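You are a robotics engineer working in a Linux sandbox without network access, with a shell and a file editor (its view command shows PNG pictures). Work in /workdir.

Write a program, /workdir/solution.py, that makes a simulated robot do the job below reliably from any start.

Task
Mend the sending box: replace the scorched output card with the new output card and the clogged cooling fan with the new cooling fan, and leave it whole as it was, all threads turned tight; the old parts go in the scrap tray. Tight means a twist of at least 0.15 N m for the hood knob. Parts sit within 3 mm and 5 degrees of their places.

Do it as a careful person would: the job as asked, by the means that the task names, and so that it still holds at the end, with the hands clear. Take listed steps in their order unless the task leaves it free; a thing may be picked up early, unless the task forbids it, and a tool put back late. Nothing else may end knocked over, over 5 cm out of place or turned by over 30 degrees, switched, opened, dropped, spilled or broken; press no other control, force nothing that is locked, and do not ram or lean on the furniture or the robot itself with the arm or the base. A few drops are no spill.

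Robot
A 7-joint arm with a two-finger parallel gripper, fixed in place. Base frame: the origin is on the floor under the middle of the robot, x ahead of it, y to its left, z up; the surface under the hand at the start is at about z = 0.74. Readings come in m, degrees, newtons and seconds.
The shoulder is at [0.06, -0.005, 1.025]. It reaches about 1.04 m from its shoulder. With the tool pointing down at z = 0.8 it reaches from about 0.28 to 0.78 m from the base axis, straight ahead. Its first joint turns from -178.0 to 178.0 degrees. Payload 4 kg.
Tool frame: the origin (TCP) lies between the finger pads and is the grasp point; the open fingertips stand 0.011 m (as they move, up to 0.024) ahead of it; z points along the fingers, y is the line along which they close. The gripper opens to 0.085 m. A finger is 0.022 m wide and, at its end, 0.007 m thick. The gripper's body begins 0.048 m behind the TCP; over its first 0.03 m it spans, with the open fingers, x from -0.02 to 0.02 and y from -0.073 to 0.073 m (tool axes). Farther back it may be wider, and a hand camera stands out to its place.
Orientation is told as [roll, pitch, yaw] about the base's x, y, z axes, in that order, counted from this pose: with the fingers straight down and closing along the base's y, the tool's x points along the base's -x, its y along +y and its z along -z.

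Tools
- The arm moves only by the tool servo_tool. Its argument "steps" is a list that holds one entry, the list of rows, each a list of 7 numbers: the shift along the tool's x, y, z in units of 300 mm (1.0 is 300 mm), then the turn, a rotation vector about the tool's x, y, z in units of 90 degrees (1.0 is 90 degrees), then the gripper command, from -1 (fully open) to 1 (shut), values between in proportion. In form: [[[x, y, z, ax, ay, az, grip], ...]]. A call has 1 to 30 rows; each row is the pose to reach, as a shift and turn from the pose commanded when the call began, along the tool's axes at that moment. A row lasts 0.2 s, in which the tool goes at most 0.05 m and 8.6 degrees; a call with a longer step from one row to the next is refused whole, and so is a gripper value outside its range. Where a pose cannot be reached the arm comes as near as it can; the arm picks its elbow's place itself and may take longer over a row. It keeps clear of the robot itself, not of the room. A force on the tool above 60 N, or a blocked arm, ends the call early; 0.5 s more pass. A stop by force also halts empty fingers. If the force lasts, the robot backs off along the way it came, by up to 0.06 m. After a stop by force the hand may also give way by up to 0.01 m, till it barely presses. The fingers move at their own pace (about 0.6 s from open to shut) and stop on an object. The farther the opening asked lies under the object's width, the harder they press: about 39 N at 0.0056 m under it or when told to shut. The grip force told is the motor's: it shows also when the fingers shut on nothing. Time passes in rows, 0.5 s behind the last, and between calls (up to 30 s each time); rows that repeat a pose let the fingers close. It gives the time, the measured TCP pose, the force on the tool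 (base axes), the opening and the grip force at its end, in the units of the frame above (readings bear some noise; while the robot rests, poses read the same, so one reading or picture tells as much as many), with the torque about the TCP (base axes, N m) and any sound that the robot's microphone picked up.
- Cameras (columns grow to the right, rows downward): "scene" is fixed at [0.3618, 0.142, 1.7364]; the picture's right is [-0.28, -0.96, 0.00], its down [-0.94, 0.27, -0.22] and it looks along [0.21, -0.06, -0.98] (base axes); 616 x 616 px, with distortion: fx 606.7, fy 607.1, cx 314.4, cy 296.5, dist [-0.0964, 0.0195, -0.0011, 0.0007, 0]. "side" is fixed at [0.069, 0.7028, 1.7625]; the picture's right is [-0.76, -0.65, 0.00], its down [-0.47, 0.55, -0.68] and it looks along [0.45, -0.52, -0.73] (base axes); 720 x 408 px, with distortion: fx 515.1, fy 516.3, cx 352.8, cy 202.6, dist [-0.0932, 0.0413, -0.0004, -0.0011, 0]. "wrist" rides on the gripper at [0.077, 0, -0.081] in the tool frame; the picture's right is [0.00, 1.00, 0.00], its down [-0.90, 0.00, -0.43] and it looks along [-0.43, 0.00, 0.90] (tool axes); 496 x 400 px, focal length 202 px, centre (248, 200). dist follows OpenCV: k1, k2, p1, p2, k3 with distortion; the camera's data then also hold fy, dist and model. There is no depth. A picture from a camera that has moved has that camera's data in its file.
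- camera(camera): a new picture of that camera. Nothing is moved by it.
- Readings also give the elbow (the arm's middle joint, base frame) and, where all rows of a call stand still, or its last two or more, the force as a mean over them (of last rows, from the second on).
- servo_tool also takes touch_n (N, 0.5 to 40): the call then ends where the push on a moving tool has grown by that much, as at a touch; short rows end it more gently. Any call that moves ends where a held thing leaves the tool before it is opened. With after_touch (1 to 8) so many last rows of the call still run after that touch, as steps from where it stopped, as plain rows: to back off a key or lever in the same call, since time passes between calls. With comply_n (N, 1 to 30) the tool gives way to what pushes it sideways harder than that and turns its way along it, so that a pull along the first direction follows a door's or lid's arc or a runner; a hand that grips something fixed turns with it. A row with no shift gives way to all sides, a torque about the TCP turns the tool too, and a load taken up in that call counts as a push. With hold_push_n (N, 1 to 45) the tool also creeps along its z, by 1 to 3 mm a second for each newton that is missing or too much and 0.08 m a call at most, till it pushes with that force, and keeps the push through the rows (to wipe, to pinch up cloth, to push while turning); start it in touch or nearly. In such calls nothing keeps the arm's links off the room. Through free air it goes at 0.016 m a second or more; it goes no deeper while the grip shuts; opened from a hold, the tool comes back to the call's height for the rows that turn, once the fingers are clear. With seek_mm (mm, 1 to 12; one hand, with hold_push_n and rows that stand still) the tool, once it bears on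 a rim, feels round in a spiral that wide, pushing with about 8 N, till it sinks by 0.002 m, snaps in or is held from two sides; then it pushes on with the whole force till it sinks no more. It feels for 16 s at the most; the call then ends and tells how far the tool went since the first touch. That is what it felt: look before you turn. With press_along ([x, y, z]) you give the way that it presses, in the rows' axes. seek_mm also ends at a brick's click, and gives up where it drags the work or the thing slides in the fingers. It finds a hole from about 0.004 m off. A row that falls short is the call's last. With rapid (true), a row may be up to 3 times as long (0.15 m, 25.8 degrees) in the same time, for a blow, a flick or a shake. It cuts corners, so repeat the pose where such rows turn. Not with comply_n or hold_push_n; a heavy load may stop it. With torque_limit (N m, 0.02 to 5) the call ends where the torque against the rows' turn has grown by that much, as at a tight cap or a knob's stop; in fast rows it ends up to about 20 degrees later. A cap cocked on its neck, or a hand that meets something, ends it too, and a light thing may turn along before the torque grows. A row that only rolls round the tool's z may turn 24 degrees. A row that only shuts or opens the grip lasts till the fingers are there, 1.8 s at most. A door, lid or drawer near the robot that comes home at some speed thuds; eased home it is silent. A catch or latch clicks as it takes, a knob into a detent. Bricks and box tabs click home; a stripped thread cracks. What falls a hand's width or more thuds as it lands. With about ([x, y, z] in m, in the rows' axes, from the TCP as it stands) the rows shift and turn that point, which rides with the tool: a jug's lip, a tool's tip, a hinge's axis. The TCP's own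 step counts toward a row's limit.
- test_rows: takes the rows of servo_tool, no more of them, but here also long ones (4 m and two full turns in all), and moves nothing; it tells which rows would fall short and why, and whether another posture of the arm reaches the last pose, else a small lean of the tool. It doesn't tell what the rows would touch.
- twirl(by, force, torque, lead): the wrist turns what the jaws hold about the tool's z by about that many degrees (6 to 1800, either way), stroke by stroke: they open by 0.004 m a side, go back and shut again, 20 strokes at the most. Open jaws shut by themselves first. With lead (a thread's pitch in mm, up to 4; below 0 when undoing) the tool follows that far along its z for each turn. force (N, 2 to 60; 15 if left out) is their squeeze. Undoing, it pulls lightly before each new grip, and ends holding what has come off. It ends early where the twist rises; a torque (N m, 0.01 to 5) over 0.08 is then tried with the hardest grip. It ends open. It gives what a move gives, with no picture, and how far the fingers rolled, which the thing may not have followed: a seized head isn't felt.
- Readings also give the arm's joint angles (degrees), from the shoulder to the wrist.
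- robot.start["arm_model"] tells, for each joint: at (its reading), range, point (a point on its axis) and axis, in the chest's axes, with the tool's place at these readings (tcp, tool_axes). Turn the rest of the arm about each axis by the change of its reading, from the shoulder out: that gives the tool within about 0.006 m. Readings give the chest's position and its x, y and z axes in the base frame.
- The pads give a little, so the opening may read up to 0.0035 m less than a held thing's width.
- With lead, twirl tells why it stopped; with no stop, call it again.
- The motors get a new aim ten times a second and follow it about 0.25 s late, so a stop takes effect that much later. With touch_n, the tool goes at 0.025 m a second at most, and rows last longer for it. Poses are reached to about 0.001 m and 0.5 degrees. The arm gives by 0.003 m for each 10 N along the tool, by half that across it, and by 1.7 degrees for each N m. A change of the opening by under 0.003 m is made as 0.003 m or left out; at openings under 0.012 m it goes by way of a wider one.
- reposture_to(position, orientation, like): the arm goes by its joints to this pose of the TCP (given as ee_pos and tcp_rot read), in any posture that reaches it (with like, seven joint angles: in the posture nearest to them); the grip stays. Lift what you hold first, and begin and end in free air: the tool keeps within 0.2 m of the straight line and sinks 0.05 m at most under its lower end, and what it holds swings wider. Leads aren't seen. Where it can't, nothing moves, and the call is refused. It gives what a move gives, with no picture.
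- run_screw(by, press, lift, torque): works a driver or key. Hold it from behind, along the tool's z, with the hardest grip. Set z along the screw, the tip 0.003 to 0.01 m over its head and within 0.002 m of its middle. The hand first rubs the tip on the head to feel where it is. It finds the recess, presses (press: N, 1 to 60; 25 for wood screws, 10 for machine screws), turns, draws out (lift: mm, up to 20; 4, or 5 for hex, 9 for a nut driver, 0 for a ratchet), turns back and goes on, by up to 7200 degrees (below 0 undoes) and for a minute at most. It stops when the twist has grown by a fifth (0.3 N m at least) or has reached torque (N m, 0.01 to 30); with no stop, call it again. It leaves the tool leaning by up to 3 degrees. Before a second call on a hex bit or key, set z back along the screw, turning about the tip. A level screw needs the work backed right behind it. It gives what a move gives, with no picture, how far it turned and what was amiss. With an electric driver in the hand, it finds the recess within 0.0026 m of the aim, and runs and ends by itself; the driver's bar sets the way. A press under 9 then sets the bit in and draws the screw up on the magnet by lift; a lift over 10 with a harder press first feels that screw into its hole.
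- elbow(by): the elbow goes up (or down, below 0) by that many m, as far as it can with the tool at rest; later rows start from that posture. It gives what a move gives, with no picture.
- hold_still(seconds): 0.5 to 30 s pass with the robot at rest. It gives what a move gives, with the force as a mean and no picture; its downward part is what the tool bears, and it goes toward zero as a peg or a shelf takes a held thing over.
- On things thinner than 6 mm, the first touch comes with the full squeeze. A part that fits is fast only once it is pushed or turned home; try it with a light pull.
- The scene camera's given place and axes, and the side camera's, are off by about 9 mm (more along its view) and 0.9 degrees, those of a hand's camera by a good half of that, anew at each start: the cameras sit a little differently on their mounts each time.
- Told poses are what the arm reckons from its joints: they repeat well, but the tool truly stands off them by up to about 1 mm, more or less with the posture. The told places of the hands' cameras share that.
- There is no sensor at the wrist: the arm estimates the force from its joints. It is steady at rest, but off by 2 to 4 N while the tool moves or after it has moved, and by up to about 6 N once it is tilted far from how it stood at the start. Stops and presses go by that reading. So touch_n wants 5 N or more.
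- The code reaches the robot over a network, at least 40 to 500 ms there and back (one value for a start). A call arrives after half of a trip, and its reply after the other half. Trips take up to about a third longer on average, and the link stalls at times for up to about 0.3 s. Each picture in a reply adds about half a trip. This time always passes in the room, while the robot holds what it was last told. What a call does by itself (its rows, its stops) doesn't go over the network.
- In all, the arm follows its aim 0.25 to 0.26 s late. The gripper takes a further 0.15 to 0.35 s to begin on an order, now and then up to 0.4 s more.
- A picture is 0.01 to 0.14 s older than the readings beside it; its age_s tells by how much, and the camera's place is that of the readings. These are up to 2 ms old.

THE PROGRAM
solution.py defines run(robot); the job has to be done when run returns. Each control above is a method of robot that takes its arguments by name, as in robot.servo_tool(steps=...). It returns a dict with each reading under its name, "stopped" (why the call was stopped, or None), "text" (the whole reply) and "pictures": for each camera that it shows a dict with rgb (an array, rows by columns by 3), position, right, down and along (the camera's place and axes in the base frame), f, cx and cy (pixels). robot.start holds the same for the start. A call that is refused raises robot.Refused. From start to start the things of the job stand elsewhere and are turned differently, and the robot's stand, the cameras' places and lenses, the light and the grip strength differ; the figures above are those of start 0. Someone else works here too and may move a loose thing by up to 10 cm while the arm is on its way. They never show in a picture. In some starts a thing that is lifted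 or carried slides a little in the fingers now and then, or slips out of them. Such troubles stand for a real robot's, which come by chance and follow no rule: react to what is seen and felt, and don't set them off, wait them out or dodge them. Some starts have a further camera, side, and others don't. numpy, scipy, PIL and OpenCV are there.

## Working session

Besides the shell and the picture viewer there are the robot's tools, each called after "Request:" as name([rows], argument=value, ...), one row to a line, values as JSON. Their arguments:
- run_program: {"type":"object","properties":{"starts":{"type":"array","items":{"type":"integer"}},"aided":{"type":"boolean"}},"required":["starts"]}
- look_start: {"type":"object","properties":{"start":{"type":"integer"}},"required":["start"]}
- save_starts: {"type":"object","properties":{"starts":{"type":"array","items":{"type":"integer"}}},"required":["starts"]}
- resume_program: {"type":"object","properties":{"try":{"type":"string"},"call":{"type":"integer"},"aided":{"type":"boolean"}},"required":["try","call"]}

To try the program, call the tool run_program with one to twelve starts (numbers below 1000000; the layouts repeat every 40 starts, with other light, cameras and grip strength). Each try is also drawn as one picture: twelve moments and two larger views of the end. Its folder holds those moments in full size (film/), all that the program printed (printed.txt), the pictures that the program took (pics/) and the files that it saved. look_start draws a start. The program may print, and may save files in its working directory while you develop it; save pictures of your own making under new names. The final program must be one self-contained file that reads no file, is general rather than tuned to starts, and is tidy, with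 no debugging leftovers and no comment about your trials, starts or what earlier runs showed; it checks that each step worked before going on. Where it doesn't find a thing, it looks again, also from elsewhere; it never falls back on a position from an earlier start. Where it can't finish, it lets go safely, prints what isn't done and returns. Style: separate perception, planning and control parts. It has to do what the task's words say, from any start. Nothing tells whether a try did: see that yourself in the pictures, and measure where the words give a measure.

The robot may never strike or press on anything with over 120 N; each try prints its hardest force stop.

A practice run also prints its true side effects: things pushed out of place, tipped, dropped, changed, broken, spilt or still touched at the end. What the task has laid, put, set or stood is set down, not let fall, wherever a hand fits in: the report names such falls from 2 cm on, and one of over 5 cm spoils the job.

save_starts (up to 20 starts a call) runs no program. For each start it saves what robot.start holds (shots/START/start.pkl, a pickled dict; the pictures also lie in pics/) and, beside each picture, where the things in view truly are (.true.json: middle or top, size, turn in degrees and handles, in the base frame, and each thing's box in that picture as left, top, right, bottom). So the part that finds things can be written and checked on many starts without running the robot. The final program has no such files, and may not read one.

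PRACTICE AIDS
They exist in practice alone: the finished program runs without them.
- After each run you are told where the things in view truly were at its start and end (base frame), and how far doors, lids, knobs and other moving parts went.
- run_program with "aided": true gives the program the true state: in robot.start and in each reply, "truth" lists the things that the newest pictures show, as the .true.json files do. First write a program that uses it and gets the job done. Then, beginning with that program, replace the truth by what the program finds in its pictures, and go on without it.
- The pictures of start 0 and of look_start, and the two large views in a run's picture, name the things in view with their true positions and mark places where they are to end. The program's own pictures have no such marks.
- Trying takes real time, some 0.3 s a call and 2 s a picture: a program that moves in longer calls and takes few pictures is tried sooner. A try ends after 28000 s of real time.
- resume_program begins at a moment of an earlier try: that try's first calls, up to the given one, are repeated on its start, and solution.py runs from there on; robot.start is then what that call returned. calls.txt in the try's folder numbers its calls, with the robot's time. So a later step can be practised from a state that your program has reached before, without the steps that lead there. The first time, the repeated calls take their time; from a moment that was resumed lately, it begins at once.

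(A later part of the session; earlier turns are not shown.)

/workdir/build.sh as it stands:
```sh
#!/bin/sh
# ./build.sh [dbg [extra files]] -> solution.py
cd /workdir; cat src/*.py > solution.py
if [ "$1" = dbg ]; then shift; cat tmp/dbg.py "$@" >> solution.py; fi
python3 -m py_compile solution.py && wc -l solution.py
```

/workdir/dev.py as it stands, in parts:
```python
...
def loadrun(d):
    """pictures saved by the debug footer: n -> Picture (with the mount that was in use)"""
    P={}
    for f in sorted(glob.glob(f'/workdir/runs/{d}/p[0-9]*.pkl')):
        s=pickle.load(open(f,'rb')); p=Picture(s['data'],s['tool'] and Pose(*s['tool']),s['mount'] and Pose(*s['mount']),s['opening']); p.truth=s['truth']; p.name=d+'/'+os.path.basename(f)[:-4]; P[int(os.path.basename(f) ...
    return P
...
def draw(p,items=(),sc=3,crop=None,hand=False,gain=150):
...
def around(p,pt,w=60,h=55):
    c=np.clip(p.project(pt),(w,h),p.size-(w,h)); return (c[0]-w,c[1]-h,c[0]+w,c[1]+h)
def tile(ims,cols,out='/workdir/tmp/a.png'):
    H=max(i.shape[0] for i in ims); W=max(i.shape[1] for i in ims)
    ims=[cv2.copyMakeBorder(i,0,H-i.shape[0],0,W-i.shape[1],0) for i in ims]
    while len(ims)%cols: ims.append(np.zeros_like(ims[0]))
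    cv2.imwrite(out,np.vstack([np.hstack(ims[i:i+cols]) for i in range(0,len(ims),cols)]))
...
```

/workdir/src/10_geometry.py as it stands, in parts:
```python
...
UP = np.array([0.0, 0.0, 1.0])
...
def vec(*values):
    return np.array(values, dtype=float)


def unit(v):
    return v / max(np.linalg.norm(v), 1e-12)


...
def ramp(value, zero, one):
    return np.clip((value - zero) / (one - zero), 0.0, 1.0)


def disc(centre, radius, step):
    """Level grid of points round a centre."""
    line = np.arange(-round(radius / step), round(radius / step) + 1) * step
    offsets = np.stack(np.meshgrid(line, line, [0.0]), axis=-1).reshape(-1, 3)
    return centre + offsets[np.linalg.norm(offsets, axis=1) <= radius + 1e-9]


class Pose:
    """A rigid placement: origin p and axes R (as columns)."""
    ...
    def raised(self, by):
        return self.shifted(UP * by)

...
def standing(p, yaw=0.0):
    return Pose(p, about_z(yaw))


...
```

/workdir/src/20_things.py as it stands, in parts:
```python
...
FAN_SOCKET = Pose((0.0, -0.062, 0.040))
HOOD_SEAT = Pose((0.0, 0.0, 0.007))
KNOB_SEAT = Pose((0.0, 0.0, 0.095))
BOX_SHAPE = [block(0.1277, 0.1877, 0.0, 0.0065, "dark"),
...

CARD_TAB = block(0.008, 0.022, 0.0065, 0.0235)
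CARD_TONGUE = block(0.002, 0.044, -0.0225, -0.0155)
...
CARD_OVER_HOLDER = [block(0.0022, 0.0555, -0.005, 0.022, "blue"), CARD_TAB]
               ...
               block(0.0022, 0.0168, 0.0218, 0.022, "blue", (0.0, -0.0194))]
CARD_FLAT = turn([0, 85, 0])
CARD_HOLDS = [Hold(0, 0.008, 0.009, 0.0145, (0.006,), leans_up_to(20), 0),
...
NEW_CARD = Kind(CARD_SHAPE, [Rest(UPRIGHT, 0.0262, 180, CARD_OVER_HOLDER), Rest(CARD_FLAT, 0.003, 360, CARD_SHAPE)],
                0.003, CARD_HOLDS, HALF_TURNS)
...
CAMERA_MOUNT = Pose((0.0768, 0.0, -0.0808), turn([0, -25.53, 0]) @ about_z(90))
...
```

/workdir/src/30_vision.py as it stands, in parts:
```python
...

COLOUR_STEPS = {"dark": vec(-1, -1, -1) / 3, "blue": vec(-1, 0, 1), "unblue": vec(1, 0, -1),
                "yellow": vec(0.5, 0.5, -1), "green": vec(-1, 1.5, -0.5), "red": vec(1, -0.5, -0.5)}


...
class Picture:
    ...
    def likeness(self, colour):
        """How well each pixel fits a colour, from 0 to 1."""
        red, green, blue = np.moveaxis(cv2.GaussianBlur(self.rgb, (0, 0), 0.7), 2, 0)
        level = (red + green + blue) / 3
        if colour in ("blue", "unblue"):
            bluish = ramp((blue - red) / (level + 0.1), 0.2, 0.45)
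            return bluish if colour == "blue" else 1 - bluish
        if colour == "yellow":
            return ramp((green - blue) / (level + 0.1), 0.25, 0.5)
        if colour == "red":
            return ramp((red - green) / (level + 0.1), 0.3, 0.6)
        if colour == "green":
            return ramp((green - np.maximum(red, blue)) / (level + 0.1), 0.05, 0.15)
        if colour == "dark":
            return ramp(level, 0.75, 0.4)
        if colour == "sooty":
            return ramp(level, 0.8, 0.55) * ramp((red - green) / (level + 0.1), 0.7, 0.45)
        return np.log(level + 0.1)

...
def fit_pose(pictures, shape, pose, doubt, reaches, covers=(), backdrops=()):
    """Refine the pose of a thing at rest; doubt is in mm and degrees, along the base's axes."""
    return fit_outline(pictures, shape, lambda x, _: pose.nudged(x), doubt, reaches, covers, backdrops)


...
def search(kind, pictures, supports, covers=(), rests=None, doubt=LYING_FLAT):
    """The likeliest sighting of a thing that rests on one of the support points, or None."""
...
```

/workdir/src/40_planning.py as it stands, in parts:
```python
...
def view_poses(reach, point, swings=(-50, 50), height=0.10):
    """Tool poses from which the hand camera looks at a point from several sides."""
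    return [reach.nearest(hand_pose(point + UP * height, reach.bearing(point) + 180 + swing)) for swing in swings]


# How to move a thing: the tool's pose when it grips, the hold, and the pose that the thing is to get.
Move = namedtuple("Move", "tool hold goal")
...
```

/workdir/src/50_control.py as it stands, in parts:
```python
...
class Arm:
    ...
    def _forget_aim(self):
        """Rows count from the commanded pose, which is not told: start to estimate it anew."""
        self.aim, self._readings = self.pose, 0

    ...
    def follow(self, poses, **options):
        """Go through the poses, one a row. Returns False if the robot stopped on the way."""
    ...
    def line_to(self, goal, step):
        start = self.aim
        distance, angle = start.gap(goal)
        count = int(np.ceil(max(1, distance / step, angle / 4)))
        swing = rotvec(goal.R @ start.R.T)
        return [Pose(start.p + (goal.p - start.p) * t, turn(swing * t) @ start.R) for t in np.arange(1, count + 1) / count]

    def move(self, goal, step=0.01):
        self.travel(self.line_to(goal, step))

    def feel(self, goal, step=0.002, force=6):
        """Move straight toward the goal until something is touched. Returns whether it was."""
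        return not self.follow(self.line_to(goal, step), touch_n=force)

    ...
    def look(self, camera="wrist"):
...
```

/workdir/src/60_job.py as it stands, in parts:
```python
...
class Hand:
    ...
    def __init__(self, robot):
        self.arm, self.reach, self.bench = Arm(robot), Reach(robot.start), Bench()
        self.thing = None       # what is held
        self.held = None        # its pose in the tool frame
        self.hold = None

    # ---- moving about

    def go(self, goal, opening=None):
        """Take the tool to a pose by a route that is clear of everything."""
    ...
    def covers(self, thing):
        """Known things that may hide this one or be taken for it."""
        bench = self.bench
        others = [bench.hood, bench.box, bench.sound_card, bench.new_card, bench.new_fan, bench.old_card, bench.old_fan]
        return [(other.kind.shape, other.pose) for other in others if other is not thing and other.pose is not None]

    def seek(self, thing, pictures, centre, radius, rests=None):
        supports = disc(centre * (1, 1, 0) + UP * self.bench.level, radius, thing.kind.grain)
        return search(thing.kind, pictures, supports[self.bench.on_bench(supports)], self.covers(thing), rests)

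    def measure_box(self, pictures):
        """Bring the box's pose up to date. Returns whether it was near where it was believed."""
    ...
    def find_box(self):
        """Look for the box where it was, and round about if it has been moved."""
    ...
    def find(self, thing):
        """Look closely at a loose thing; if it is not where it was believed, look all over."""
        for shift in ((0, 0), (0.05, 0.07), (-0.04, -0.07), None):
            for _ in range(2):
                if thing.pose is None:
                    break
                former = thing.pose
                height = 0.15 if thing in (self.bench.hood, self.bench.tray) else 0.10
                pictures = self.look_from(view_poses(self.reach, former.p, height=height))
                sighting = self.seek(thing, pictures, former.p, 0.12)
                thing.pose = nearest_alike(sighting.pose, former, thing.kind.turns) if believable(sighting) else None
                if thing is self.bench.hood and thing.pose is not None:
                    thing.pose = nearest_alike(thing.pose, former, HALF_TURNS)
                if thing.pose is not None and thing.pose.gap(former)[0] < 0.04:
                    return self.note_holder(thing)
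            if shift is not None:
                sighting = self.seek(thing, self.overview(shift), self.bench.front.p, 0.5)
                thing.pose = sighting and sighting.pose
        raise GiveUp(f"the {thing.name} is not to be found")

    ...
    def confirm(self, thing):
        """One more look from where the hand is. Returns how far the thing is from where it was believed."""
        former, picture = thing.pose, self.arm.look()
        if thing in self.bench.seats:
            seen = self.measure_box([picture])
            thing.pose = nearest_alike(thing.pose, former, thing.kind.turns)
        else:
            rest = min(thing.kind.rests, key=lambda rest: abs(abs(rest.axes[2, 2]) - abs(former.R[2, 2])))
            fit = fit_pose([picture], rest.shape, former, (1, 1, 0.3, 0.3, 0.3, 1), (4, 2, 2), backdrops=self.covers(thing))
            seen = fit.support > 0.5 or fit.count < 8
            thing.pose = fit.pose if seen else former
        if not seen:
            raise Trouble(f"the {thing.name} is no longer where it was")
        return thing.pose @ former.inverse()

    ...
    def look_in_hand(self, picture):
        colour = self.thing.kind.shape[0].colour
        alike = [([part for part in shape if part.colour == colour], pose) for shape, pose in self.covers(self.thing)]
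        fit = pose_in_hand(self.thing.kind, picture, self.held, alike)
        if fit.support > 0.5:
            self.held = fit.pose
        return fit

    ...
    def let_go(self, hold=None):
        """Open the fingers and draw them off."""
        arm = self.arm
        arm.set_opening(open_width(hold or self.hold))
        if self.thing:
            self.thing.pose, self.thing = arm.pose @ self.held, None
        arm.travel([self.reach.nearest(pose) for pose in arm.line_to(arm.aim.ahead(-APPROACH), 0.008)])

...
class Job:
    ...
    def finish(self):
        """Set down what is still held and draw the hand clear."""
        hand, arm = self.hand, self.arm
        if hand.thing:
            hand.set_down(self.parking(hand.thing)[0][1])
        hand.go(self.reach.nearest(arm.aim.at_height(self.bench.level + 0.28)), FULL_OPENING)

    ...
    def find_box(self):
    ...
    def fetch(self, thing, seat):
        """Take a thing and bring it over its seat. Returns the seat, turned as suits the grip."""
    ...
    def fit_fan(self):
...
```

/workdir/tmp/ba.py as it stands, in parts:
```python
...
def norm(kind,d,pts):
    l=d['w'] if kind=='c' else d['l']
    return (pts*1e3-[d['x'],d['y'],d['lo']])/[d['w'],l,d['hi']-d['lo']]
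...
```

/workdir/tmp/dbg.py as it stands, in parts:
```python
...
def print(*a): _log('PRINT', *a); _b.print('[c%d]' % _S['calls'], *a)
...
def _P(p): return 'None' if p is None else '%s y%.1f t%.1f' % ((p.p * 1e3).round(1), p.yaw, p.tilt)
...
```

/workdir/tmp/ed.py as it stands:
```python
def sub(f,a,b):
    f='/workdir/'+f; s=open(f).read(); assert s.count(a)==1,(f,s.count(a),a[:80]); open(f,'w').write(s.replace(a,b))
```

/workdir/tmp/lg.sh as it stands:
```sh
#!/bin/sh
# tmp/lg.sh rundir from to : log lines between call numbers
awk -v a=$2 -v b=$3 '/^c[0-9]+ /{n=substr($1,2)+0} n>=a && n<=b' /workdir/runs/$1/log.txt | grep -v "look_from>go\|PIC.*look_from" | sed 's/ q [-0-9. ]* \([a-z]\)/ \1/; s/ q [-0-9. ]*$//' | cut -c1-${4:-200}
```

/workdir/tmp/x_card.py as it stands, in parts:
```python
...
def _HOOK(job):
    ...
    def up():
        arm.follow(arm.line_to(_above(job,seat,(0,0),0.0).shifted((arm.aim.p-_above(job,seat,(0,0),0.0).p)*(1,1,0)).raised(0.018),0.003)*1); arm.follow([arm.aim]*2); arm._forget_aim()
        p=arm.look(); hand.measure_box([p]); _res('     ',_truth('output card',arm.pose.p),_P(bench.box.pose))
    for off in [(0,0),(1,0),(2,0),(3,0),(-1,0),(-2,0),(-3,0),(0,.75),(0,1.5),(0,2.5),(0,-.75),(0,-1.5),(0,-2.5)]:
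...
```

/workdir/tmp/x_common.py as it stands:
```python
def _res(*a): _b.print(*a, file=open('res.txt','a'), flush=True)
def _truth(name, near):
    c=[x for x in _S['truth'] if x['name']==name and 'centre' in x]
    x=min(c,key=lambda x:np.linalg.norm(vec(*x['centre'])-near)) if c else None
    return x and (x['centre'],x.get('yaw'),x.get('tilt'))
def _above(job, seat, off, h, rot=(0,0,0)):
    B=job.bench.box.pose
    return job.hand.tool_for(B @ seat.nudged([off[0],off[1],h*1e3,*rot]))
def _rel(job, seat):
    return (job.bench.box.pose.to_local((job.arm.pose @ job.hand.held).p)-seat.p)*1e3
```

```bash
cd /workdir && grep -v "^c.*go" runs/018_start5/log.txt | head -8 | cut -c1-200; grep "PIC" runs/016_start3/log.txt | tail -19 | head -8;  tmp/lg.sh 016_start5 75 98 ; ls runs/018_start5/*.pkl; cat > tmp/t.py <<'E'
exec(open('dev.py').read())
ims=[]
P=loadrun('016_start3')
for n in (23,24):
    p=P[n]; pose=standing((.7047,.2269,.7668),34.8); ims.append(draw(p,[(CARD_OVER_HOLDER,pose)],sc=5,crop=around(p,pose.p,55,50)))
P=loadrun('018_start5')
for n in sorted(P)[-3:]:
    p=P[n]; pose=standing((.7917,.170,.7662),17); ims.append(draw(p,[(CARD_OVER_HOLDER,pose)],sc=5,crop=around(p,pose.p,55,50)))
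P=loadrun('016_start5'); p=P[26]; ims.append(draw(p,sc=3,crop=(160,140,340,305)))
tile(ims,3)
E
python3 tmp/t.py
```

```text
c2 PIC 1 _job_work>_HOOK>fetch>find>look_from
c4 PIC 2 _job_work>_HOOK>fetch>find>look_from
    search NEW_CARD [793.9 165.1 766.3] y16.9 t0.0 score 0.71 supp 0.73 0.6s
    plan_move new card across 90 yaw -163 lean [ 2.9  -9.57] goal [649.4 -24.3 778.5] y-180.0 t0.0 0.0s
c6 PIC 3 _job_work>_HOOK>fetch>take>reach_for>confirm
    fit confirm [794.2 165.  766.3] y-163.3 t0.0 x [ 0.22 -0.13 -0.01 -0.01  0.   -0.13] supp 0.48 n 46
Traceback (most recent call last):
  File "solution.py", line 1650, in run
c77 PIC 23 fit_card>fetch>find>look_from
c79 PIC 24 fit_card>fetch>find>look_from
c81 PIC 25 fit_card>fetch>find>overview>look_from
c83 PIC 26 fit_card>fetch>find>overview>look_from
c85 PIC 27 fit_card>fetch>find>overview>look_from
c87 PIC 28 fit_card>fetch>find>look_from
c89 PIC 29 fit_card>fetch>find>look_from
c91 PIC 30 fit_card>fetch>find>overview>look_from
    search NEW_CARD [792.5 170.1 766.5] y16.9 t0.0 score 0.73 supp 0.90 0.7s
    plan_move new card across 90 yaw -163 lean [ 2.9  -9.57] goal [649.4 -24.3 778.5] y-180.0 t0.0 0.1s
c79 t414 fit_card>fetch>take>reach_for>go [0.7826, 0.1672, 0.8338] [0.0, 9.7, -163.0] F [-1.7, -0.7, 1.3] w 0.0684 0.1
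c80 PIC 25 fit_card>fetch>take>reach_for>confirm
    fit confirm [792.6 169.9 766.5] y-163.4 t0.1 x [ 0.05 -0.16 -0.03 -0.    0.09 -0.28] supp 0.87 n 47
c81 t417 fit_card>fetch>take>reach_for>move [0.7853, 0.1681, 0.8194] [0.0, 9.7, -163.4] F [-0.7, -0.8, 1.9] w 0.0684 0.0
c82 t420 fit_card>fetch>take>reach_for>feel [0.7901, 0.1694, 0.7891] [0.0, 9.7, -163.4] F [0.2, -0.7, 1.9] w 0.0684 0.2
c83 t421 fit_card>fetch>take>reach_for>move [0.7902, 0.1694, 0.7896] [0.0, 9.8, -163.4] F [-0.3, -0.5, 1.8] w 0.0684 0.0
c84 t423 fit_card>fetch>take>close_on>set_opening [0.7902, 0.1692, 0.7897] [0.0, 9.8, -163.4] F [-0.1, -0.6, 1.6] w 0.056 28.0
c85 t426 fit_card>fetch>lift [0.7904, 0.1696, 0.8181] [0.0, 9.8, -163.4] F [0.2, -1.7, 0.0] w 0.056 27.7
c86 t431 fit_card>line_up>go [0.6469, -0.0242, 0.8415] [0.1, 9.9, -179.9] F [-1.7, -1.5, 0.5] w 0.056 27.5
c87 PIC 26 fit_card>line_up
    pose_in_hand NEW_CARD [-2.4 -0.3 23.2] moved [-0.95 -0.26 -0.12] rot [ 0.2  -1.82 -0.15] supp 1.00 n 47 spread [0.32 0.42 0.23] 0.0s
    fit measure_box [675.3 -70.  740.1] y0.1 t0.0 x [-0.11  0.21  0.12 -0.05  0.    0.06] supp 1.00 n 286
c88 t434 fit_card>line_up>move [0.6474, -0.0242, 0.813] [0.0, 11.8, -180.0] F [0.2, -0.5, 1.8] w 0.056 27.6
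c89 PIC 27 fit_card>line_up
    pose_in_hand NEW_CARD [-2.4 -0.2 23. ] moved [ 0.01  0.05 -0.13] rot [ 0.04 -0.17 -0.  ] supp 1.00 n 48 spread [0.35 0.46 0.24] 0.0s
    fit measure_box [675.4 -70.1 740.3] y0.1 t0.1 x [ 0.13 -0.07  0.31 -0.06 -0.    0.01] supp 0.99 n 296
c90 t436 fit_card>line_up>move [0.6474, -0.0242, 0.8132] [0.0, 11.8, -180.0] F [0.3, -0.5, 1.8] w 0.056 28.0
c91 t440 fit_card>feel [0.6471, -0.0242, 0.8059] [0.0, 11.8, -180.0] F [1.1, -0.6, 2.5] w 0.056 27.2 stopped in row 12: TOUCH
c92 t441 fit_card [0.6471, -0.0242, 0.8059] [0.0, 11.8, -180.0] F [-0.3, -0.6, 5.5] w 0.056 28.5
c93 t443 fit_card [0.6472, -0.0242, 0.8058] [0.0, 11.8, -180.0] F [-1.6, -0.4, 8.5] w 0.056 27.4
c94 t444 fit_card [0.6473, -0.0243, 0.8052] [0.0, 11.8, -180.0] F [-2.2, -0.2, 10.7] w 0.056 27.5
c95 t446 fit_card [0.6472, -0.0241, 0.8028] [0.0, 11.8, -180.0] F [-2.1, -0.3, 9.7] w 0.056 28.7 heard: snap
c96 t447 fit_card [0.6472, -0.0241, 0.8027] [0.0, 11.8, -180.0] F [-0.9, -0.2, 7.2] w 0.056 28.0
c97 t450 fit_card>let_go>set_opening [0.6472, -0.0241, 0.8027] [0.0, 11.8, -180.0] F [0.5, -0.2, 1.9] w 0.068 0.1
c98 t452 fit_card>let_go [0.6373, -0.0239, 0.8438] [0.0, 11.8, -180.0] F [0.4, 0.2, -0.2] w 0.068 0.0
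=== done fit the new card c98
runs/018_start5/p000.pkl
runs/018_start5/p001.pkl
runs/018_start5/p002.pkl
runs/018_start5/p003.pkl
```

View /workdir/tmp/a.png

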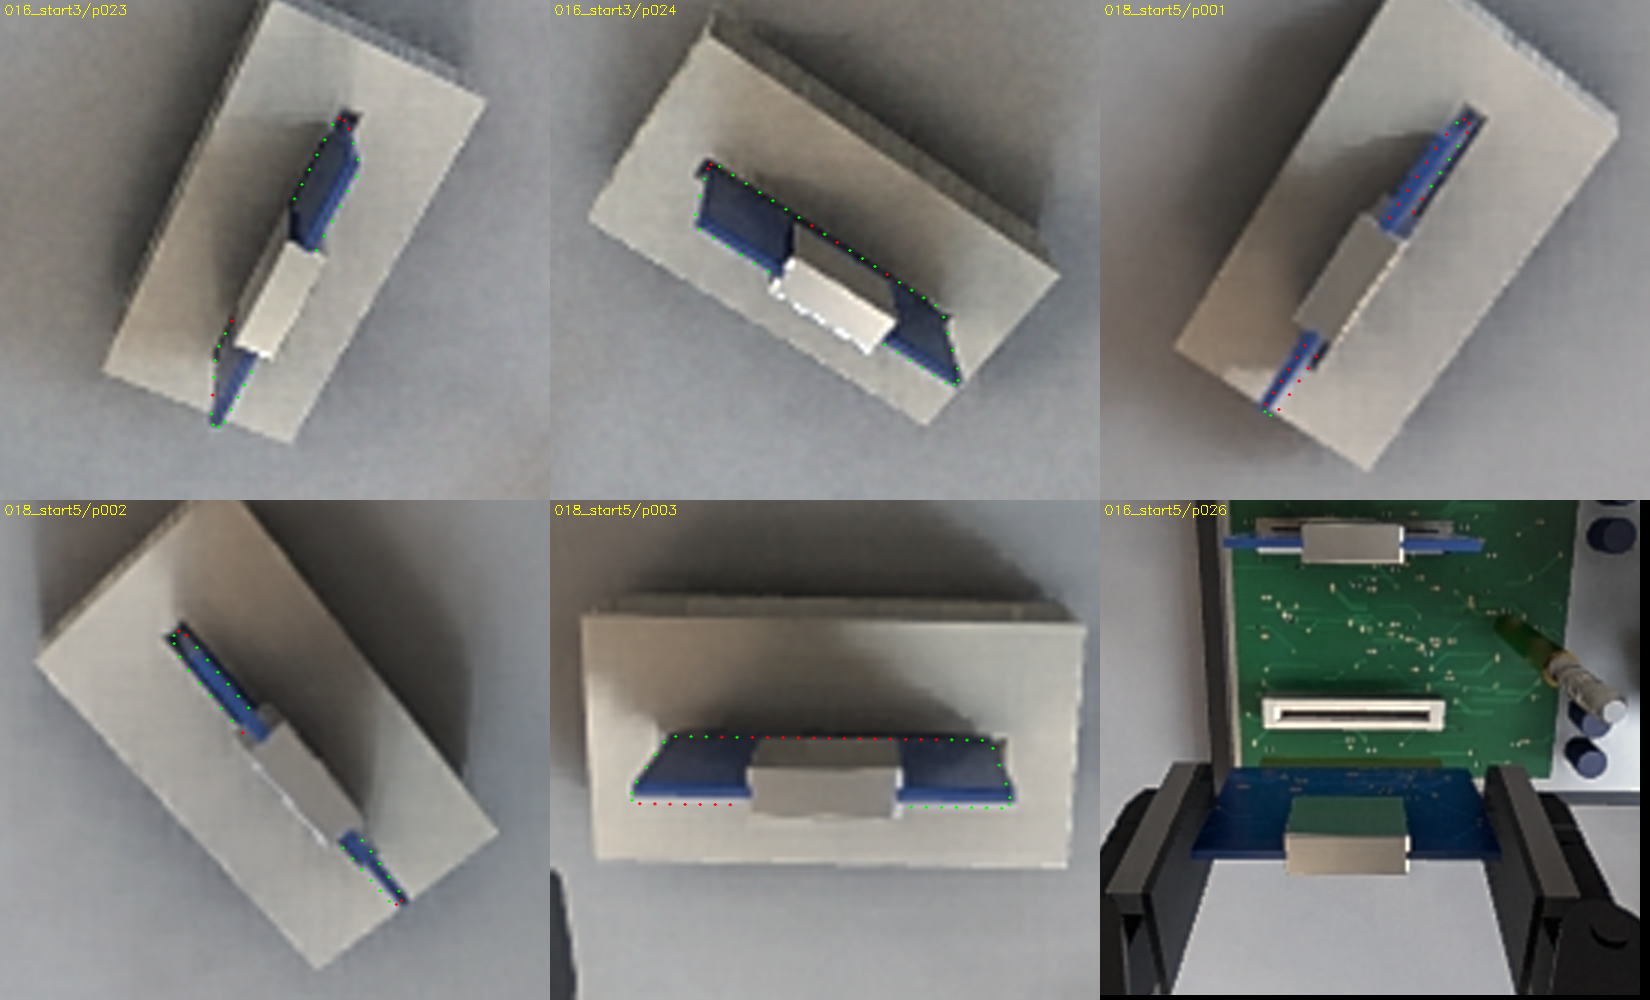

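```bash
cd /workdir && python3 - <<'E'
exec(open('tmp/ed.py').read())
s=open('src/20_things.py').read()
a,b=s.index('CARD_TAB ='),s.index('CARD_FLAT =')
s=s[:a]+s[a:b].replace('"blue"','"inky"')+s[b:]
s=s.replace('KNOB_SEAT = Pose((0.0, 0.0, 0.095))','KNOB_SEAT = Pose((0.0, 0.0, 0.0955))')
open('src/20_things.py','w').write(s)
sub('src/30_vision.py','''"unblue": vec(1, 0, -1),
''','''"unblue": vec(1, 0, -1),
                "inky": vec(-0.6, -0.4, 0.6),
''')
sub('src/30_vision.py','''        if colour == "yellow":
''','''        if colour == "inky":
            bluish = (blue - red) / (level + 0.1)
            return np.maximum(ramp(bluish, 0.2, 0.45), ramp(bluish, 0.06, 0.16) * ramp(level, 0.7, 0.5))
        if colour == "yellow":
''')
sub('src/40_planning.py','''# How to move a thing:''','''def close_views(reach, thing, height):
    """Two tool poses from which the hand camera sees a thing's broad side, with a good base between."""
    centre, thinnest = thing.pose.p, thing.pose.R[:, np.argmin(thing.kind.shape[0].half)]
    swings = np.arange(-135, 136, 15)
    poses = view_poses(reach, centre, swings, height)
    lines = [unit((pose @ CAMERA_MOUNT).p - centre) for pose in poses]
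    merit = [min(abs(line @ thinnest), 0.4) - 0.0005 * abs(swing) for line, swing in zip(lines, swings)]
    pairs = [(i, j) for i, j in itertools.combinations(range(len(poses)), 2) if swings[j] - swings[i] <= 120]
    best = max(pairs, key=lambda pair: sum(merit[i] for i in pair) + 0.6 * np.linalg.norm(lines[pair[0]] - lines[pair[1]]))
    return [poses[i] for i in best]


# How to move a thing:''')
sub('src/60_job.py','view_poses(self.reach, former.p, height=height))','close_views(self.reach, thing, height))')
E
cat > tmp/t.py <<'E'
exec(open('dev.py').read())
ims=[]
import re
for d in ('016_start3','018_start5','016_start5','016_start1','016_start2','015_start0','015_start1'):
    P=loadrun(d); L=open(f'runs/{d}/log.txt').read().split('\n')
    ns=[int(l.split()[2]) for l in L if 'PIC' in l and ('fit_card>fetch' in l or '_HOOK>fetch' in l) and 'overview' not in l][:3]
    p=P[ns[0]]; c=[x for x in p.truth if x['name']=='output card' and x['centre'][2]<0.77][0]
    lev=float(re.search(r'measure_box \[ *\S+ +\S+ +(\S+?) *\]',open(f'runs/{d.replace("018","016")}/log.txt').read()).group(1))/1e3
    s=search(NEW_CARD,[P[n] for n in ns[:2]],disc(vec(*c['centre'][:2],lev),0.12,0.003))
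    f=fit_pose([P[ns[2]]],CARD_OVER_HOLDER,s.pose,(1,1,.3,.3,.3,1),(4,2,2))
    print(d,c['centre'],c['yaw']+90,s.pose.p*1e3,'%.1f t%.0f score %.2f supp %.2f'%(s.pose.yaw,s.pose.tilt,s.score,s.support),f.x,'%.2f'%f.support)
    if d[:3]!='015':
      for n in ns: ims.append(draw(P[n],[(CARD_OVER_HOLDER,s.pose)],sc=4,crop=around(P[n],s.pose.p,45,40)))
tile(ims,5)
E
python3 tmp/t.py
```

```text
016_start3 [0.705, 0.226, 0.766] 35.0 [705.049 226.827 766.717] 34.8 t0 score 0.73 supp 0.93 [ 0.187 -0.187  0.011  0.057 -0.093  0.068] 0.90
018_start5 [0.792, 0.17, 0.766] 17.0 [792.466 171.123 765.966] 16.6 t0 score 0.76 supp 0.78 [ 0.334 -1.38   0.039  0.032 -0.126  0.103] 0.87
016_start5 [0.792, 0.17, 0.766] 17.0 [792.599 170.927 766.019] 16.7 t0 score 0.71 supp 0.78 [ 0.043 -1.016  0.039  0.05   0.007 -0.154] 1.00
016_start1 [0.708, 0.222, 0.766] -18.0 [708.134 221.849 765.316] 161.5 t0 score 0.81 supp 0.95 [ 0.033 -0.271  0.007 -0.015 -0.064  0.17 ] 0.91
016_start2 [0.754, 0.141, 0.766] -36.0 [755.054 140.616 765.438] 144.4 t0 score 0.89 supp 0.88 [ 0.128  0.022 -0.002 -0.009 -0.016 -0.441] 0.77
015_start0 [0.758, 0.144, 0.766] 34.0 [759.216 144.315 766.056] 34.4 t0 score 0.81 supp 0.91 [-0.369  0.52   0.04   0.081 -0.137 -0.228] 0.87
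015_start1 [0.708, 0.222, 0.766] -18.0 [708.249 221.901 765.407] 161.5 t0 score 0.80 supp 0.89 [ 0.231 -1.023  0.053 -0.004 -0.031 -0.058] 0.94
```

View /workdir/tmp/a.png

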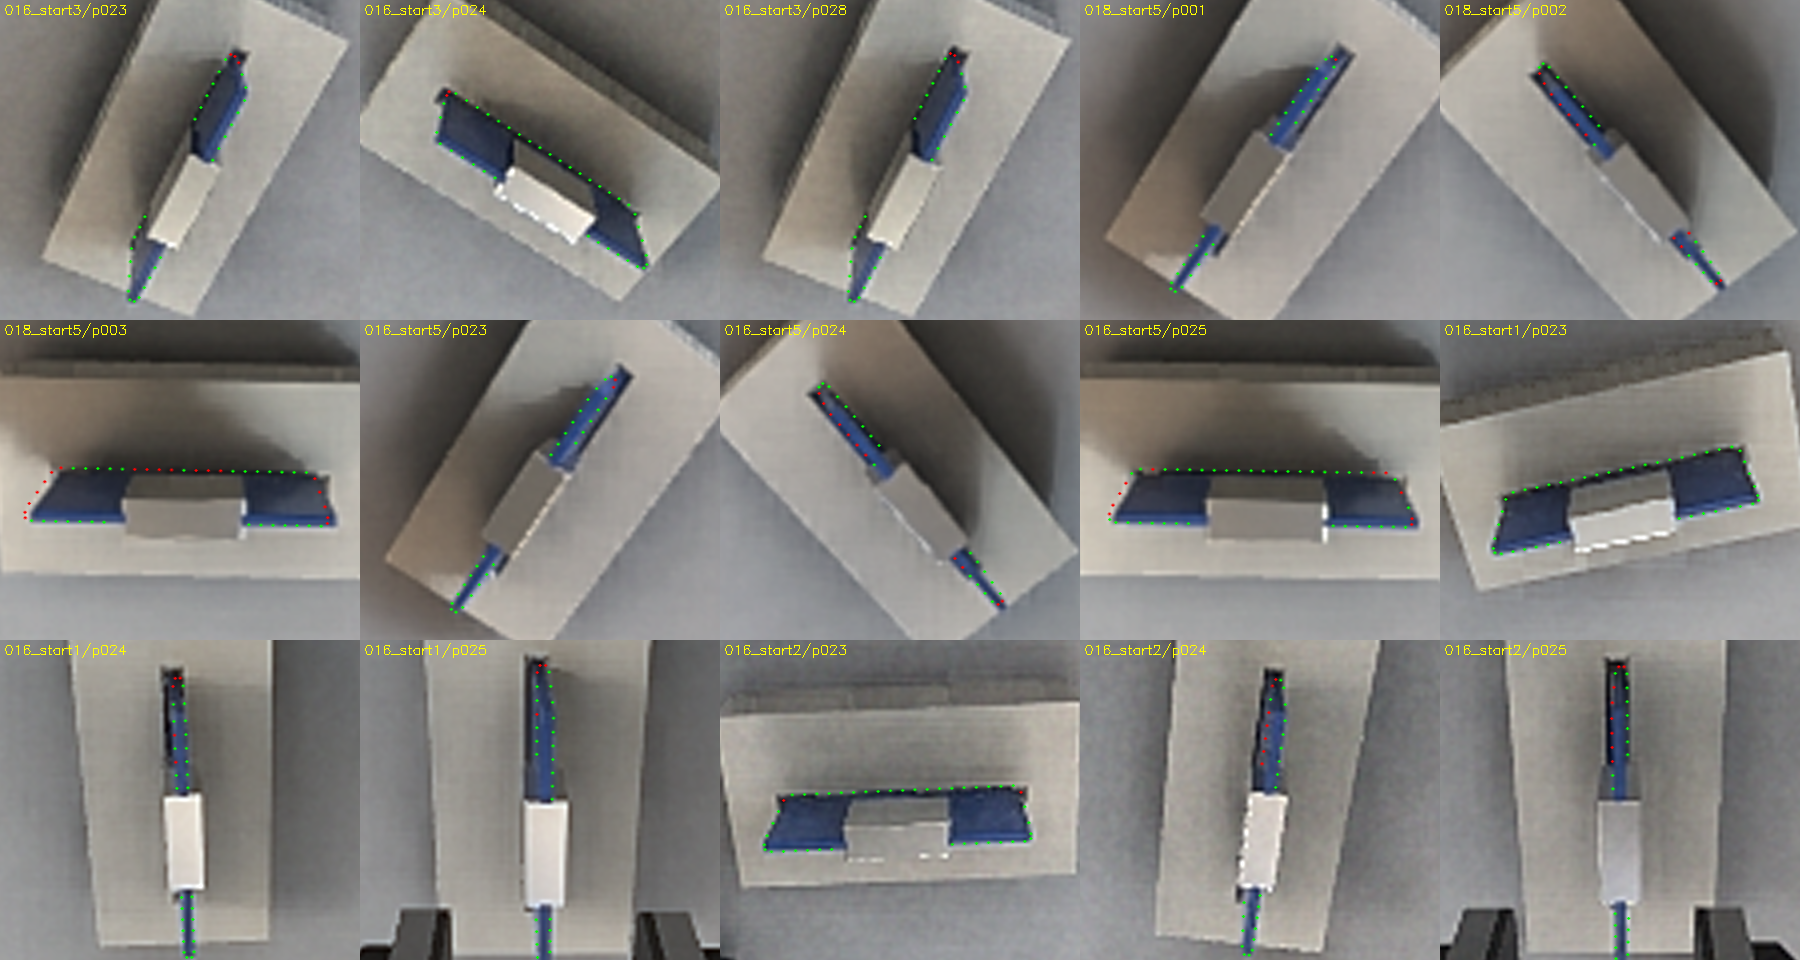

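```bash
cd /workdir && python3 - <<'E'
exec(open('tmp/ed.py').read())
sub('src/60_job.py','''            fit = fit_pose([picture], rest.shape, former, (1, 1, 0.3, 0.3, 0.3, 1), (4, 2, 2), backdrops=self.covers(thing))
            seen = fit.support > 0.5 or fit.count < 8
            thing.pose = fit.pose if seen else former
''','''            alone, jointly = (fit_pose(pictures, rest.shape, former, (1, 1, 0.3, 0.1, 0.1, 1), (3, 2, 2),
                                       backdrops=self.covers(thing)) for pictures in ([picture], [*self.views, picture]))
            seen = alone.support > 0.5 or alone.count < 8
            thing.pose = jointly.pose if seen else former
''')
sub('src/60_job.py','''                sighting = self.seek(thing, pictures, former.p, 0.12)
''','''                sighting, self.views = self.seek(thing, pictures, former.p, 0.12), pictures
''')
sub('src/60_job.py','''        self.hold = None

''','''        self.hold = None
        self.views = []         # close pictures of what was last looked for

''')
E
./build.sh dbg tmp/x_common.py tmp/x_card.py
```

```text
1705 solution.py
```

Request:
resume_program(try="016_start5", call=74, aided=true)

```text
start 5: the program ran to its end; ended at 846 s after 208 calls; force stops 0; side effects: sender card is still touched; picture: runs/019_start5/film.png
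truly, at the start (base frame, m): cooling fan middle [0.617, 0.221, 0.765], turned -119.0 degrees; sending box hood middle [0.675, -0.07, 0.787], turned -90.0 degrees; output card middle [0.792, 0.17, 0.766], turned -73.0 degrees; hood knob middle [0.675, -0.07, 0.835], turned -90.0 degrees; scrap tray top [0.68, -0.305, 0.744], turned -90.0 degrees; scrap tray middle [0.68, -0.305, 0.755], turned -90.0 degrees; sending box middle [0.675, -0.07, 0.788], turned -90.0 degrees; cloth middle [0.662, -0.57, 0.762], its own corners [[0.556, -0.524, 0.745], [0.606, -0.594, 0.741], [0.706, -0.657, 0.741], [0.667, -0.511, 0.742]], 23% lying open
truly, at the end (base frame, m): cooling fan middle [0.617, 0.221, 0.765], turned -119.0 degrees; sending box hood middle [0.508, -0.314, 0.78], turned -90.0 degrees; output card middle [0.689, -0.02, 0.779], turned -88.0 degrees; output card middle [0.456, -0.143, 0.793], turned -90.0 degrees; hood knob middle [0.527, -0.131, 0.748], turned -92.0 degrees; scorched output card middle [0.721, -0.321, 0.747], turned 0.0 degrees; clogged cooling fan middle [0.667, -0.129, 0.78], turned -88.0 degrees; scrap tray top [0.68, -0.305, 0.744], turned -90.0 degrees; sending box middle [0.665, -0.067, 0.788], turned -88.0 degrees; scrap tray middle [0.68, -0.305, 0.755], turned -90.0 degrees; module puller middle [0.81, -0.09, 0.772], turned 180.0 degrees
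[c205] The box is mended.
[c208] Could not draw the hand clear: nothing bears the new card where it was to go.
```

```bash
cd /workdir && cat runs/019_start5/res.txt; sed -i 's/016_start5/016_start2/' tmp/x_card.py; ./build.sh dbg tmp/x_common.py tmp/x_card.py
```

```text
(0, 0) [ 0.43 -0.71 11.64] [-0.03 -0.44  5.45] True [ 0.15 -0.31  0.94] [-4.7 -1.9  9.9]
      ([0.65, -0.024, 0.796], -90.0, 1) [675.  -70.3 740. ] y0.4 t0.0
(1, 0) [ 0.76  0.   11.95] [ 1.16 -0.2   4.55] True [ 0.96 -0.2   1.35] [-4.3  0.   9.8]
      ([0.65, -0.024, 0.797], -89.0, 3) [674.2 -71.  740. ] y1.1 t0.0
(2, 0) [ 1.81 -0.08 12.05] [1.51 0.12 4.35] True [1.67 0.22 0.85] [-3.9 -1.4  9.5]
      ([0.649, -0.025, 0.797], -89.0, 4) [673.5 -71.2 740. ] y1.6 t0.0
(3, 0) [ 2.91 -0.52 12.15] [ 2.56 -0.01  4.45] True [ 3.38 -0.04  0.25] [-3.8 -1.  11.7]
      ([0.647, -0.026, 0.791], -88.0, 7) [671.  -68.5 740. ] y1.8 t0.0
(-1, 0) [-0.33 -0.65 13.15] [-0.32  1.73  5.85] False [5.32 0.65 1.29] [-0.7 -1.8 20.4]
      ([0.64, -0.021, 0.803], -88.0, 16) [665.3 -67.7 740. ] y2.4 t0.0
(-2, 0) [-1.45 -0.23 12.35] [-3.01  0.04 -2.36] False [ 5.23 -0.1  -7.82] [ 2.9 -1.3 20.7]
      ([0.631, -0.023, 0.8], -87.0, 33) [665.4 -67.4 740. ] y2.4 t0.0
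(-3, 0) [-3.07 -0.07 12.84] [-2.38  0.3  -2.25] False [  5.14   0.47 -17.21] [ 2.4 -0.8 20.3]
      ([0.63, -0.022, 0.803], -88.0, 59) [665.7 -67.5 740. ] y2.4 t0.0
(0, 0.75) [ 0.17  1.13 11.25] [-0.17  0.64 -1.66] False [  1.47  -0.02 -20.85] [-4.8 -2.7 22.9]
      ([0.633, -0.022, 0.805], -88.0, 66) [665.2 -67.4 740. ] y2.4 t0.0
(0, 1.5) [ 0.17  1.65 11.74] [ 0.66  1.14 -2.35] False [  1.2    0.31 -22.44] [-7.7 -4.5 21.1]
      ([0.632, -0.021, 0.806], -87.0, 69) [665.6 -67.3 740. ] y2.4 t0.0
(0, 2.5) [ 0.    2.88 12.45] [ 0.68  2.35 -1.75] False [  1.95   0.08 -23.34] [-5.3 -2.3 20.7]
      ([0.633, -0.02, 0.806], -88.0, 71) [665.5 -67.4 740. ] y2.4 t0.0
(0, -0.75) [-0.55 -0.6  12.05] [ 0.18 -0.62 -2.26] False [  1.23  -0.39 -23.84] [-8.   0.4 23.2]
      ([0.632, -0.023, 0.807], -88.0, 72) [665.6 -67.4 740. ] y2.4 t0.0
(0, -1.5) [ 0.31 -1.06 11.85] [ 0.49 -1.67 -1.75] False [  0.96  -0.48 -24.34] [-7.5  1.6 23.8]
      ([0.632, -0.024, 0.807], -87.0, 71) [665.5 -67.5 740. ] y2.5 t0.0
(0, -2.5) [ 0.45 -1.75 12.54] [ 0.3  -2.95 -2.16] False [  0.45  -3.2  -18.65] [-9.3 -1.4 23.2]
      ([0.631, -0.026, 0.807], -87.0, 71) [665.4 -67.6 740. ] y2.4 t0.0
seek (3, 0) [ 2.92 -0.7  -1.86] [ -1.98   0.63 -24.84] [ 0.  -2.8  9.3] 18.899999999999977 ['the tool went since the first touch: [-0.0055, 0.0003, -0.0006]']
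      ([0.627, -0.02, 0.802], -88.0, 72) [665.5 -67.3 740. ] y2.4 t0.0
seek (0, 2.5) [ 0.25  1.51 -1.95] [ -0.18   0.31 -24.97] [-1.9 -0.7  2.7] 4.0 ['the tool went since the first touch: [0.0002, -0.0017, -0.0069]', 'stopped in row 2: it sank and bears again, or is held from two sides; the commanded pose is now the measured one']
      ([0.632, -0.022, 0.807], -87.0, 72) [665.6 -67.4 740. ] y2.4 t0.0
seek (-2, -2.5) [-2.63 -1.72 -2.75] [ -3.95  -0.47 -25.11] [ 0.9 -0.6  2.6] 6.899999999999977 ['the tool went since the first touch: [-0.0009, 0.0018, -0.0064]', 'stopped in row 2: it sank and bears again, or is held from two sides; the commanded pose is now the measured one']
      ([0.629, -0.023, 0.807], -87.0, 71) [665.5 -67.4 740. ] y2.4 t0.0
seek (0, 0) [ 0.27  0.23 -1.76] [ -2.46   0.23 -24.97] [-6.5 -4.4 12.2] 19.0 ['the tool went since the first touch: [-0.0029, 0.0, -0.0001]']
      ([0.631, -0.019, 0.803], -88.0, 71) [665.3 -67.5 740. ] y2.4 t0.0
1705 solution.py
```

Request:
resume_program(try="016_start2", call=74, aided=true)

```text
start 2: the program ran to its end; ended at 588 s after 133 calls; force stops 0; side effects: sender card on the floor; picture: runs/020_start2/film.png
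truly, at the start (base frame, m): cooling fan middle [0.756, 0.237, 0.765], turned 122.0 degrees; sending box hood middle [0.675, -0.02, 0.787], turned -90.0 degrees; output card middle [0.754, 0.141, 0.766], turned -126.0 degrees; hood knob middle [0.675, -0.02, 0.835], turned -90.0 degrees; scrap tray top [0.68, -0.255, 0.744], turned -90.0 degrees; sending box middle [0.675, -0.02, 0.788], turned -90.0 degrees; spares holder middle [0.754, 0.141, 0.751], turned -126.0 degrees
truly, at the end (base frame, m): cooling fan middle [0.756, 0.237, 0.765], turned 122.0 degrees; sending box hood middle [0.509, -0.263, 0.78], turned -90.0 degrees; output card middle [0.692, 0.026, 0.779], turned -86.0 degrees; output card middle [0.238, -0.124, 0.003], turned -108.0 degrees; hood knob middle [0.526, -0.08, 0.748], turned -91.0 degrees; scorched output card middle [0.641, -0.267, 0.747], turned 180.0 degrees; clogged cooling fan middle [0.673, -0.083, 0.78], turned -86.0 degrees; scrap tray top [0.68, -0.255, 0.744], turned -90.0 degrees; sending box middle [0.669, -0.021, 0.788], turned -86.0 degrees; scrap tray middle [0.68, -0.255, 0.755], turned -90.0 degrees; module puller middle [0.81, -0.04, 0.772], turned 180.0 degrees
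[c127] The box is mended.
```

```bash
cd /workdir && cat runs/020_start2/res.txt; grep "pose_in_hand" runs/020_start2/log.txt runs/019_start5/log.txt
```

```text
(0, 0) [ 0.64  0.59 12.  ] [-0.15  0.07  4.49] True [0.19 0.03 0.79] [-1.5 -0.8  6.6]
      ([0.648, 0.026, 0.796], 90.0, 0) [673.9 -20.4 738.4] y1.2 t0.0
(1, 0) [ 0.67  0.4  12.49] [ 0.14 -0.3   6.09] True [0.43 0.11 0.7 ] [-5.3  1.6 10.8]
      ([0.647, 0.024, 0.796], 91.0, 1) [673.6 -20.4 738.4] y1.4 t0.0
(2, 0) [ 2.52  0.2  12.79] [0.73 0.22 5.2 ] True [0.69 0.09 1.79] [-2.9  0.4  8.5]
      ([0.648, 0.025, 0.796], 92.0, 1) [673.9 -20.2 738.4] y1.1 t0.0
(3, 0) [ 2.66 -0.3  12.1 ] [ 3.09 -0.38  7.69] None [ 3.09 -0.38  7.69] [1.2 1.3 0. ]
      ([0.649, 0.024, 0.795], 91.0, 1) [674.  -20.1 738.4] y1.1 t0.0
(-1, 0) [-0.3   0.28 12.59] [-0.26 -0.09  5.69] True [-0.13  0.36  0.69] [ 0.   0.5 10.2]
      ([0.646, 0.025, 0.797], 91.0, 0) [673.1 -20.4 738.4] y1.7 t0.0
(-2, 0) [-2.29 -0.71 10.29] [-0.66 -0.49  6.19] True [-0.54  0.12  0.59] [ 2.4 -0.7  8.4]
      ([0.644, 0.025, 0.796], 92.0, 0) [671.8 -19.7 738.4] y2.0 t0.0
(-3, 0) [-3.08  0.18 11.69] [-2.9  -0.07  7.59] None [-2.9  -0.07  7.59] [0.4 0.7 0.2]
      ([0.641, 0.025, 0.795], 92.0, 0) [671.7 -20.  738.4] y2.0 t0.0
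(0, 0.75) [-0.55  0.31 12.09] [-0.06  0.46  5.5 ] True [0.14 0.45 1.7 ] [-1.   1.9  7.4]
      ([0.644, 0.025, 0.796], 92.0, 0) [671.  -20.  738.4] y2.5 t0.0
(0, 1.5) [-0.36  1.95 12.3 ] [-0.01  1.31  7.49] None [-0.01  1.31  7.49] [ 1.2 -0.2  1. ]
      ([0.642, 0.026, 0.796], 92.0, 0) [671.  -20.2 738.4] y2.5 t0.0
(0, 2.5) [ 0.61  2.21 11.49] [0.04 3.1  7.7 ] None [0.04 3.1  7.7 ] [ 0.1 -0.3  1.3]
      ([0.643, 0.027, 0.795], 93.0, 0) [670.9 -20.  738.4] y2.5 t0.0
(0, -0.75) [ 0.57 -0.01 12.19] [ 0.15 -0.39  6.09] True [ 0.27 -0.47  0.69] [-4.5 -0.5  9. ]
      ([0.643, 0.024, 0.796], 92.0, 0) [670.1 -20.5 738.4] y3.1 t0.0
(0, -1.5) [ 0.08 -1.78 12.39] [ 0.06 -1.35  6.99] None [ 0.06 -1.35  6.99] [ 2.  -1.  -0.8]
      ([0.641, 0.023, 0.796], 93.0, 0) [670.2 -20.6 738.4] y3.1 t0.0
(0, -2.5) [ 0.11 -2.69 11.29] [ 0.12 -2.49  7.69] None [ 0.12 -2.49  7.69] [ 1.3  0.2 -1. ]
      ([0.642, 0.02, 0.795], 93.0, 0) [670.3 -20.6 738.4] y3.1 t0.0
seek (3, 0) [3.13 0.33 7.59] [ 6.07  0.95 -0.21] [ 1.3  0.7 -1.7] 5.699999999999932 ['the tool went since the first touch: [0.0026, 0.0011, -0.0081]', 'stopped in row 2: it sank and bears again, or is held from two sides; the commanded pose is now the measured one']
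      ([0.648, 0.025, 0.795], 93.0, 1) [670.3 -20.6 738.4] y3.1 t0.0
seek (0, 2.5) [0.06 2.82 7.49] [-0.21  0.07  0.49] [ 1.9  0.6 -1.5] 5.399999999999977 ['the tool went since the first touch: [-0.0003, -0.0023, -0.0069]', 'heard: snap', 'stopped in row 2: it sank and bears again, or is held from two sides; the commanded pose is now the measured one']
      ([0.642, 0.024, 0.797], 93.0, 0) [670.5 -20.1 738.4] y2.9 t0.0
seek (-2, -2.5) [-1.87 -2.34  7.59] [ 0.23 -0.27  0.3 ] [1.8 0.4 0.5] 14.899999999999977 ['the tool went since the first touch: [0.0027, 0.0021, -0.0072]', 'heard: snap', 'stopped in row 2: it sank and bears again, or is held from two sides; the commanded pose is now the measured one']
      ([0.644, 0.024, 0.796], 93.0, 1) [670.  -20.4 738.4] y3.2 t0.0
seek (0, 0) [ 0.06 -0.08  5.89] [-0.05  0.03  0.39] [ 3.2  0.6 -0.7] 11.600000000000023 ['the tool went since the first touch: [-0.0006, -0.0004, -0.0048]', 'heard: snap', 'stopped in row 2: it sank and bears again, or is held from two sides; the commanded pose is now the measured one']
      ([0.641, 0.024, 0.796], 93.0, 1) [669.2 -20.8 738.4] y3.7 t0.0
runs/020_start2/log.txt:    pose_in_hand NEW_CARD [-1.2 -0.  32.8] moved [-0.8  -0.04 -0.68] rot [ 0.28 -0.27 -0.1 ] supp 0.82 n 55 spread [0.32 0.38 0.48] 0.2s
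runs/019_start5/log.txt:    pose_in_hand NEW_CARD [-3.  -0.1 23.2] moved [-1.16 -0.1  -0.33] rot [-0.01 -2.03 -0.02] supp 1.00 n 47 spread [0.32 0.43 0.23] 0.0s
```

```bash
cd /workdir
cat > tmp/x_fan.py <<'E'
_RESUME='/workdir/runs/016_start5/state_c117.pkl'
def _txt(arm): return [l[:70] for l in arm.reply['text'].split('\n') if l.startswith(('heard','stopped','the tool'))]
def _HOOK(job):
    hand,arm,bench=job.hand,job.arm,job.bench
    seat=job.fetch(bench.new_fan,FAN_SOCKET)
    hand.go(_above(job,seat,(0,0),0.05)); p=arm.look(); hand.measure_box([p]); hand.look_in_hand(p)
    def up(h,name,look=True):
        arm.follow(arm.line_to(arm.aim.raised(h-_rel(job,seat)[2]/1e3),0.006)); arm.follow([arm.aim]*2); arm._forget_aim()
        p=arm.look()
        if look: hand.measure_box([p])
        _res('     ',_truth(name,arm.pose.p),_truth('sending box',arm.pose.p),_P(bench.box.pose))
    for off in [(0,0),(1,0),(2,0),(3,0),(-1,0),(-2,0),(0,1),(0,2),(0,3),(0,-1),(0,-2)]:
        arm.move(_above(job,seat,off,0.018),0.004); a=_rel(job,seat)
        arm.feel(_above(job,seat,off,-0.004),0.002); _res(off,a,_rel(job,seat),arm.force)
        up(0.018,'cooling fan')
    for off in [(3,0),(0,3.5),(-3,-3)]:
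        arm.move(_above(job,seat,off,0.018),0.004)
        arm.feel(_above(job,seat,off,-0.002),0.002); a=_rel(job,seat); t=arm.reply['time_s']
        arm.follow([arm.aim]*2,hold_push_n=8,seek_mm=5,press_along=list(arm.aim.R.T@-UP)); arm._forget_aim()
        _res('seek',off,a,_rel(job,seat),arm.force,arm.reply['time_s']-t,_txt(arm))
        up(0.018,'cooling fan')
    job.fit_fan()
    hand.find_box()
    seat=job.fetch(bench.hood,HOOD_SEAT)
    hand.go(_above(job,seat,(0,0),0.10)); hand.look_in_hand(arm.look())
    arm.move(_above(job,seat,(0,0),0.032),0.008)
    for off,yaw in [((0,0),0),((.75,0),0),((-.75,0),0),((0,.75),0),((0,-.75),0),((1.5,0),0),((-1.5,0),0),((0,1.5),0),((0,-1.5),0),((0,0),1),((0,0),-1),((0,0),2)]:
        arm.move(_above(job,seat,off,0.029,(0,0,yaw)),0.004); a=_rel(job,seat)
        arm.feel(_above(job,seat,off,-0.004,(0,0,yaw)),0.002,8); _res(off,yaw,a,_rel(job,seat),arm.force)
        up(0.029,'sending box hood',False)
    for off in [(2.5,0),(-2,-3)]:
        arm.move(_above(job,seat,off,0.029),0.004)
        arm.feel(_above(job,seat,off,-0.002),0.002,8); a=_rel(job,seat); t=arm.reply['time_s']
        arm.follow([arm.aim]*2,hold_push_n=8,seek_mm=5); arm._forget_aim()
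        _res('seek',off,a,_rel(job,seat),arm.force,arm.reply['time_s']-t,_txt(arm))
        up(0.029,'sending box hood',False)
    arm.feel(arm.aim.raised(-0.04),0.002,8); hand.let_go()
E
./build.sh dbg tmp/x_common.py tmp/x_fan.py
```

```text
1716 solution.py
```

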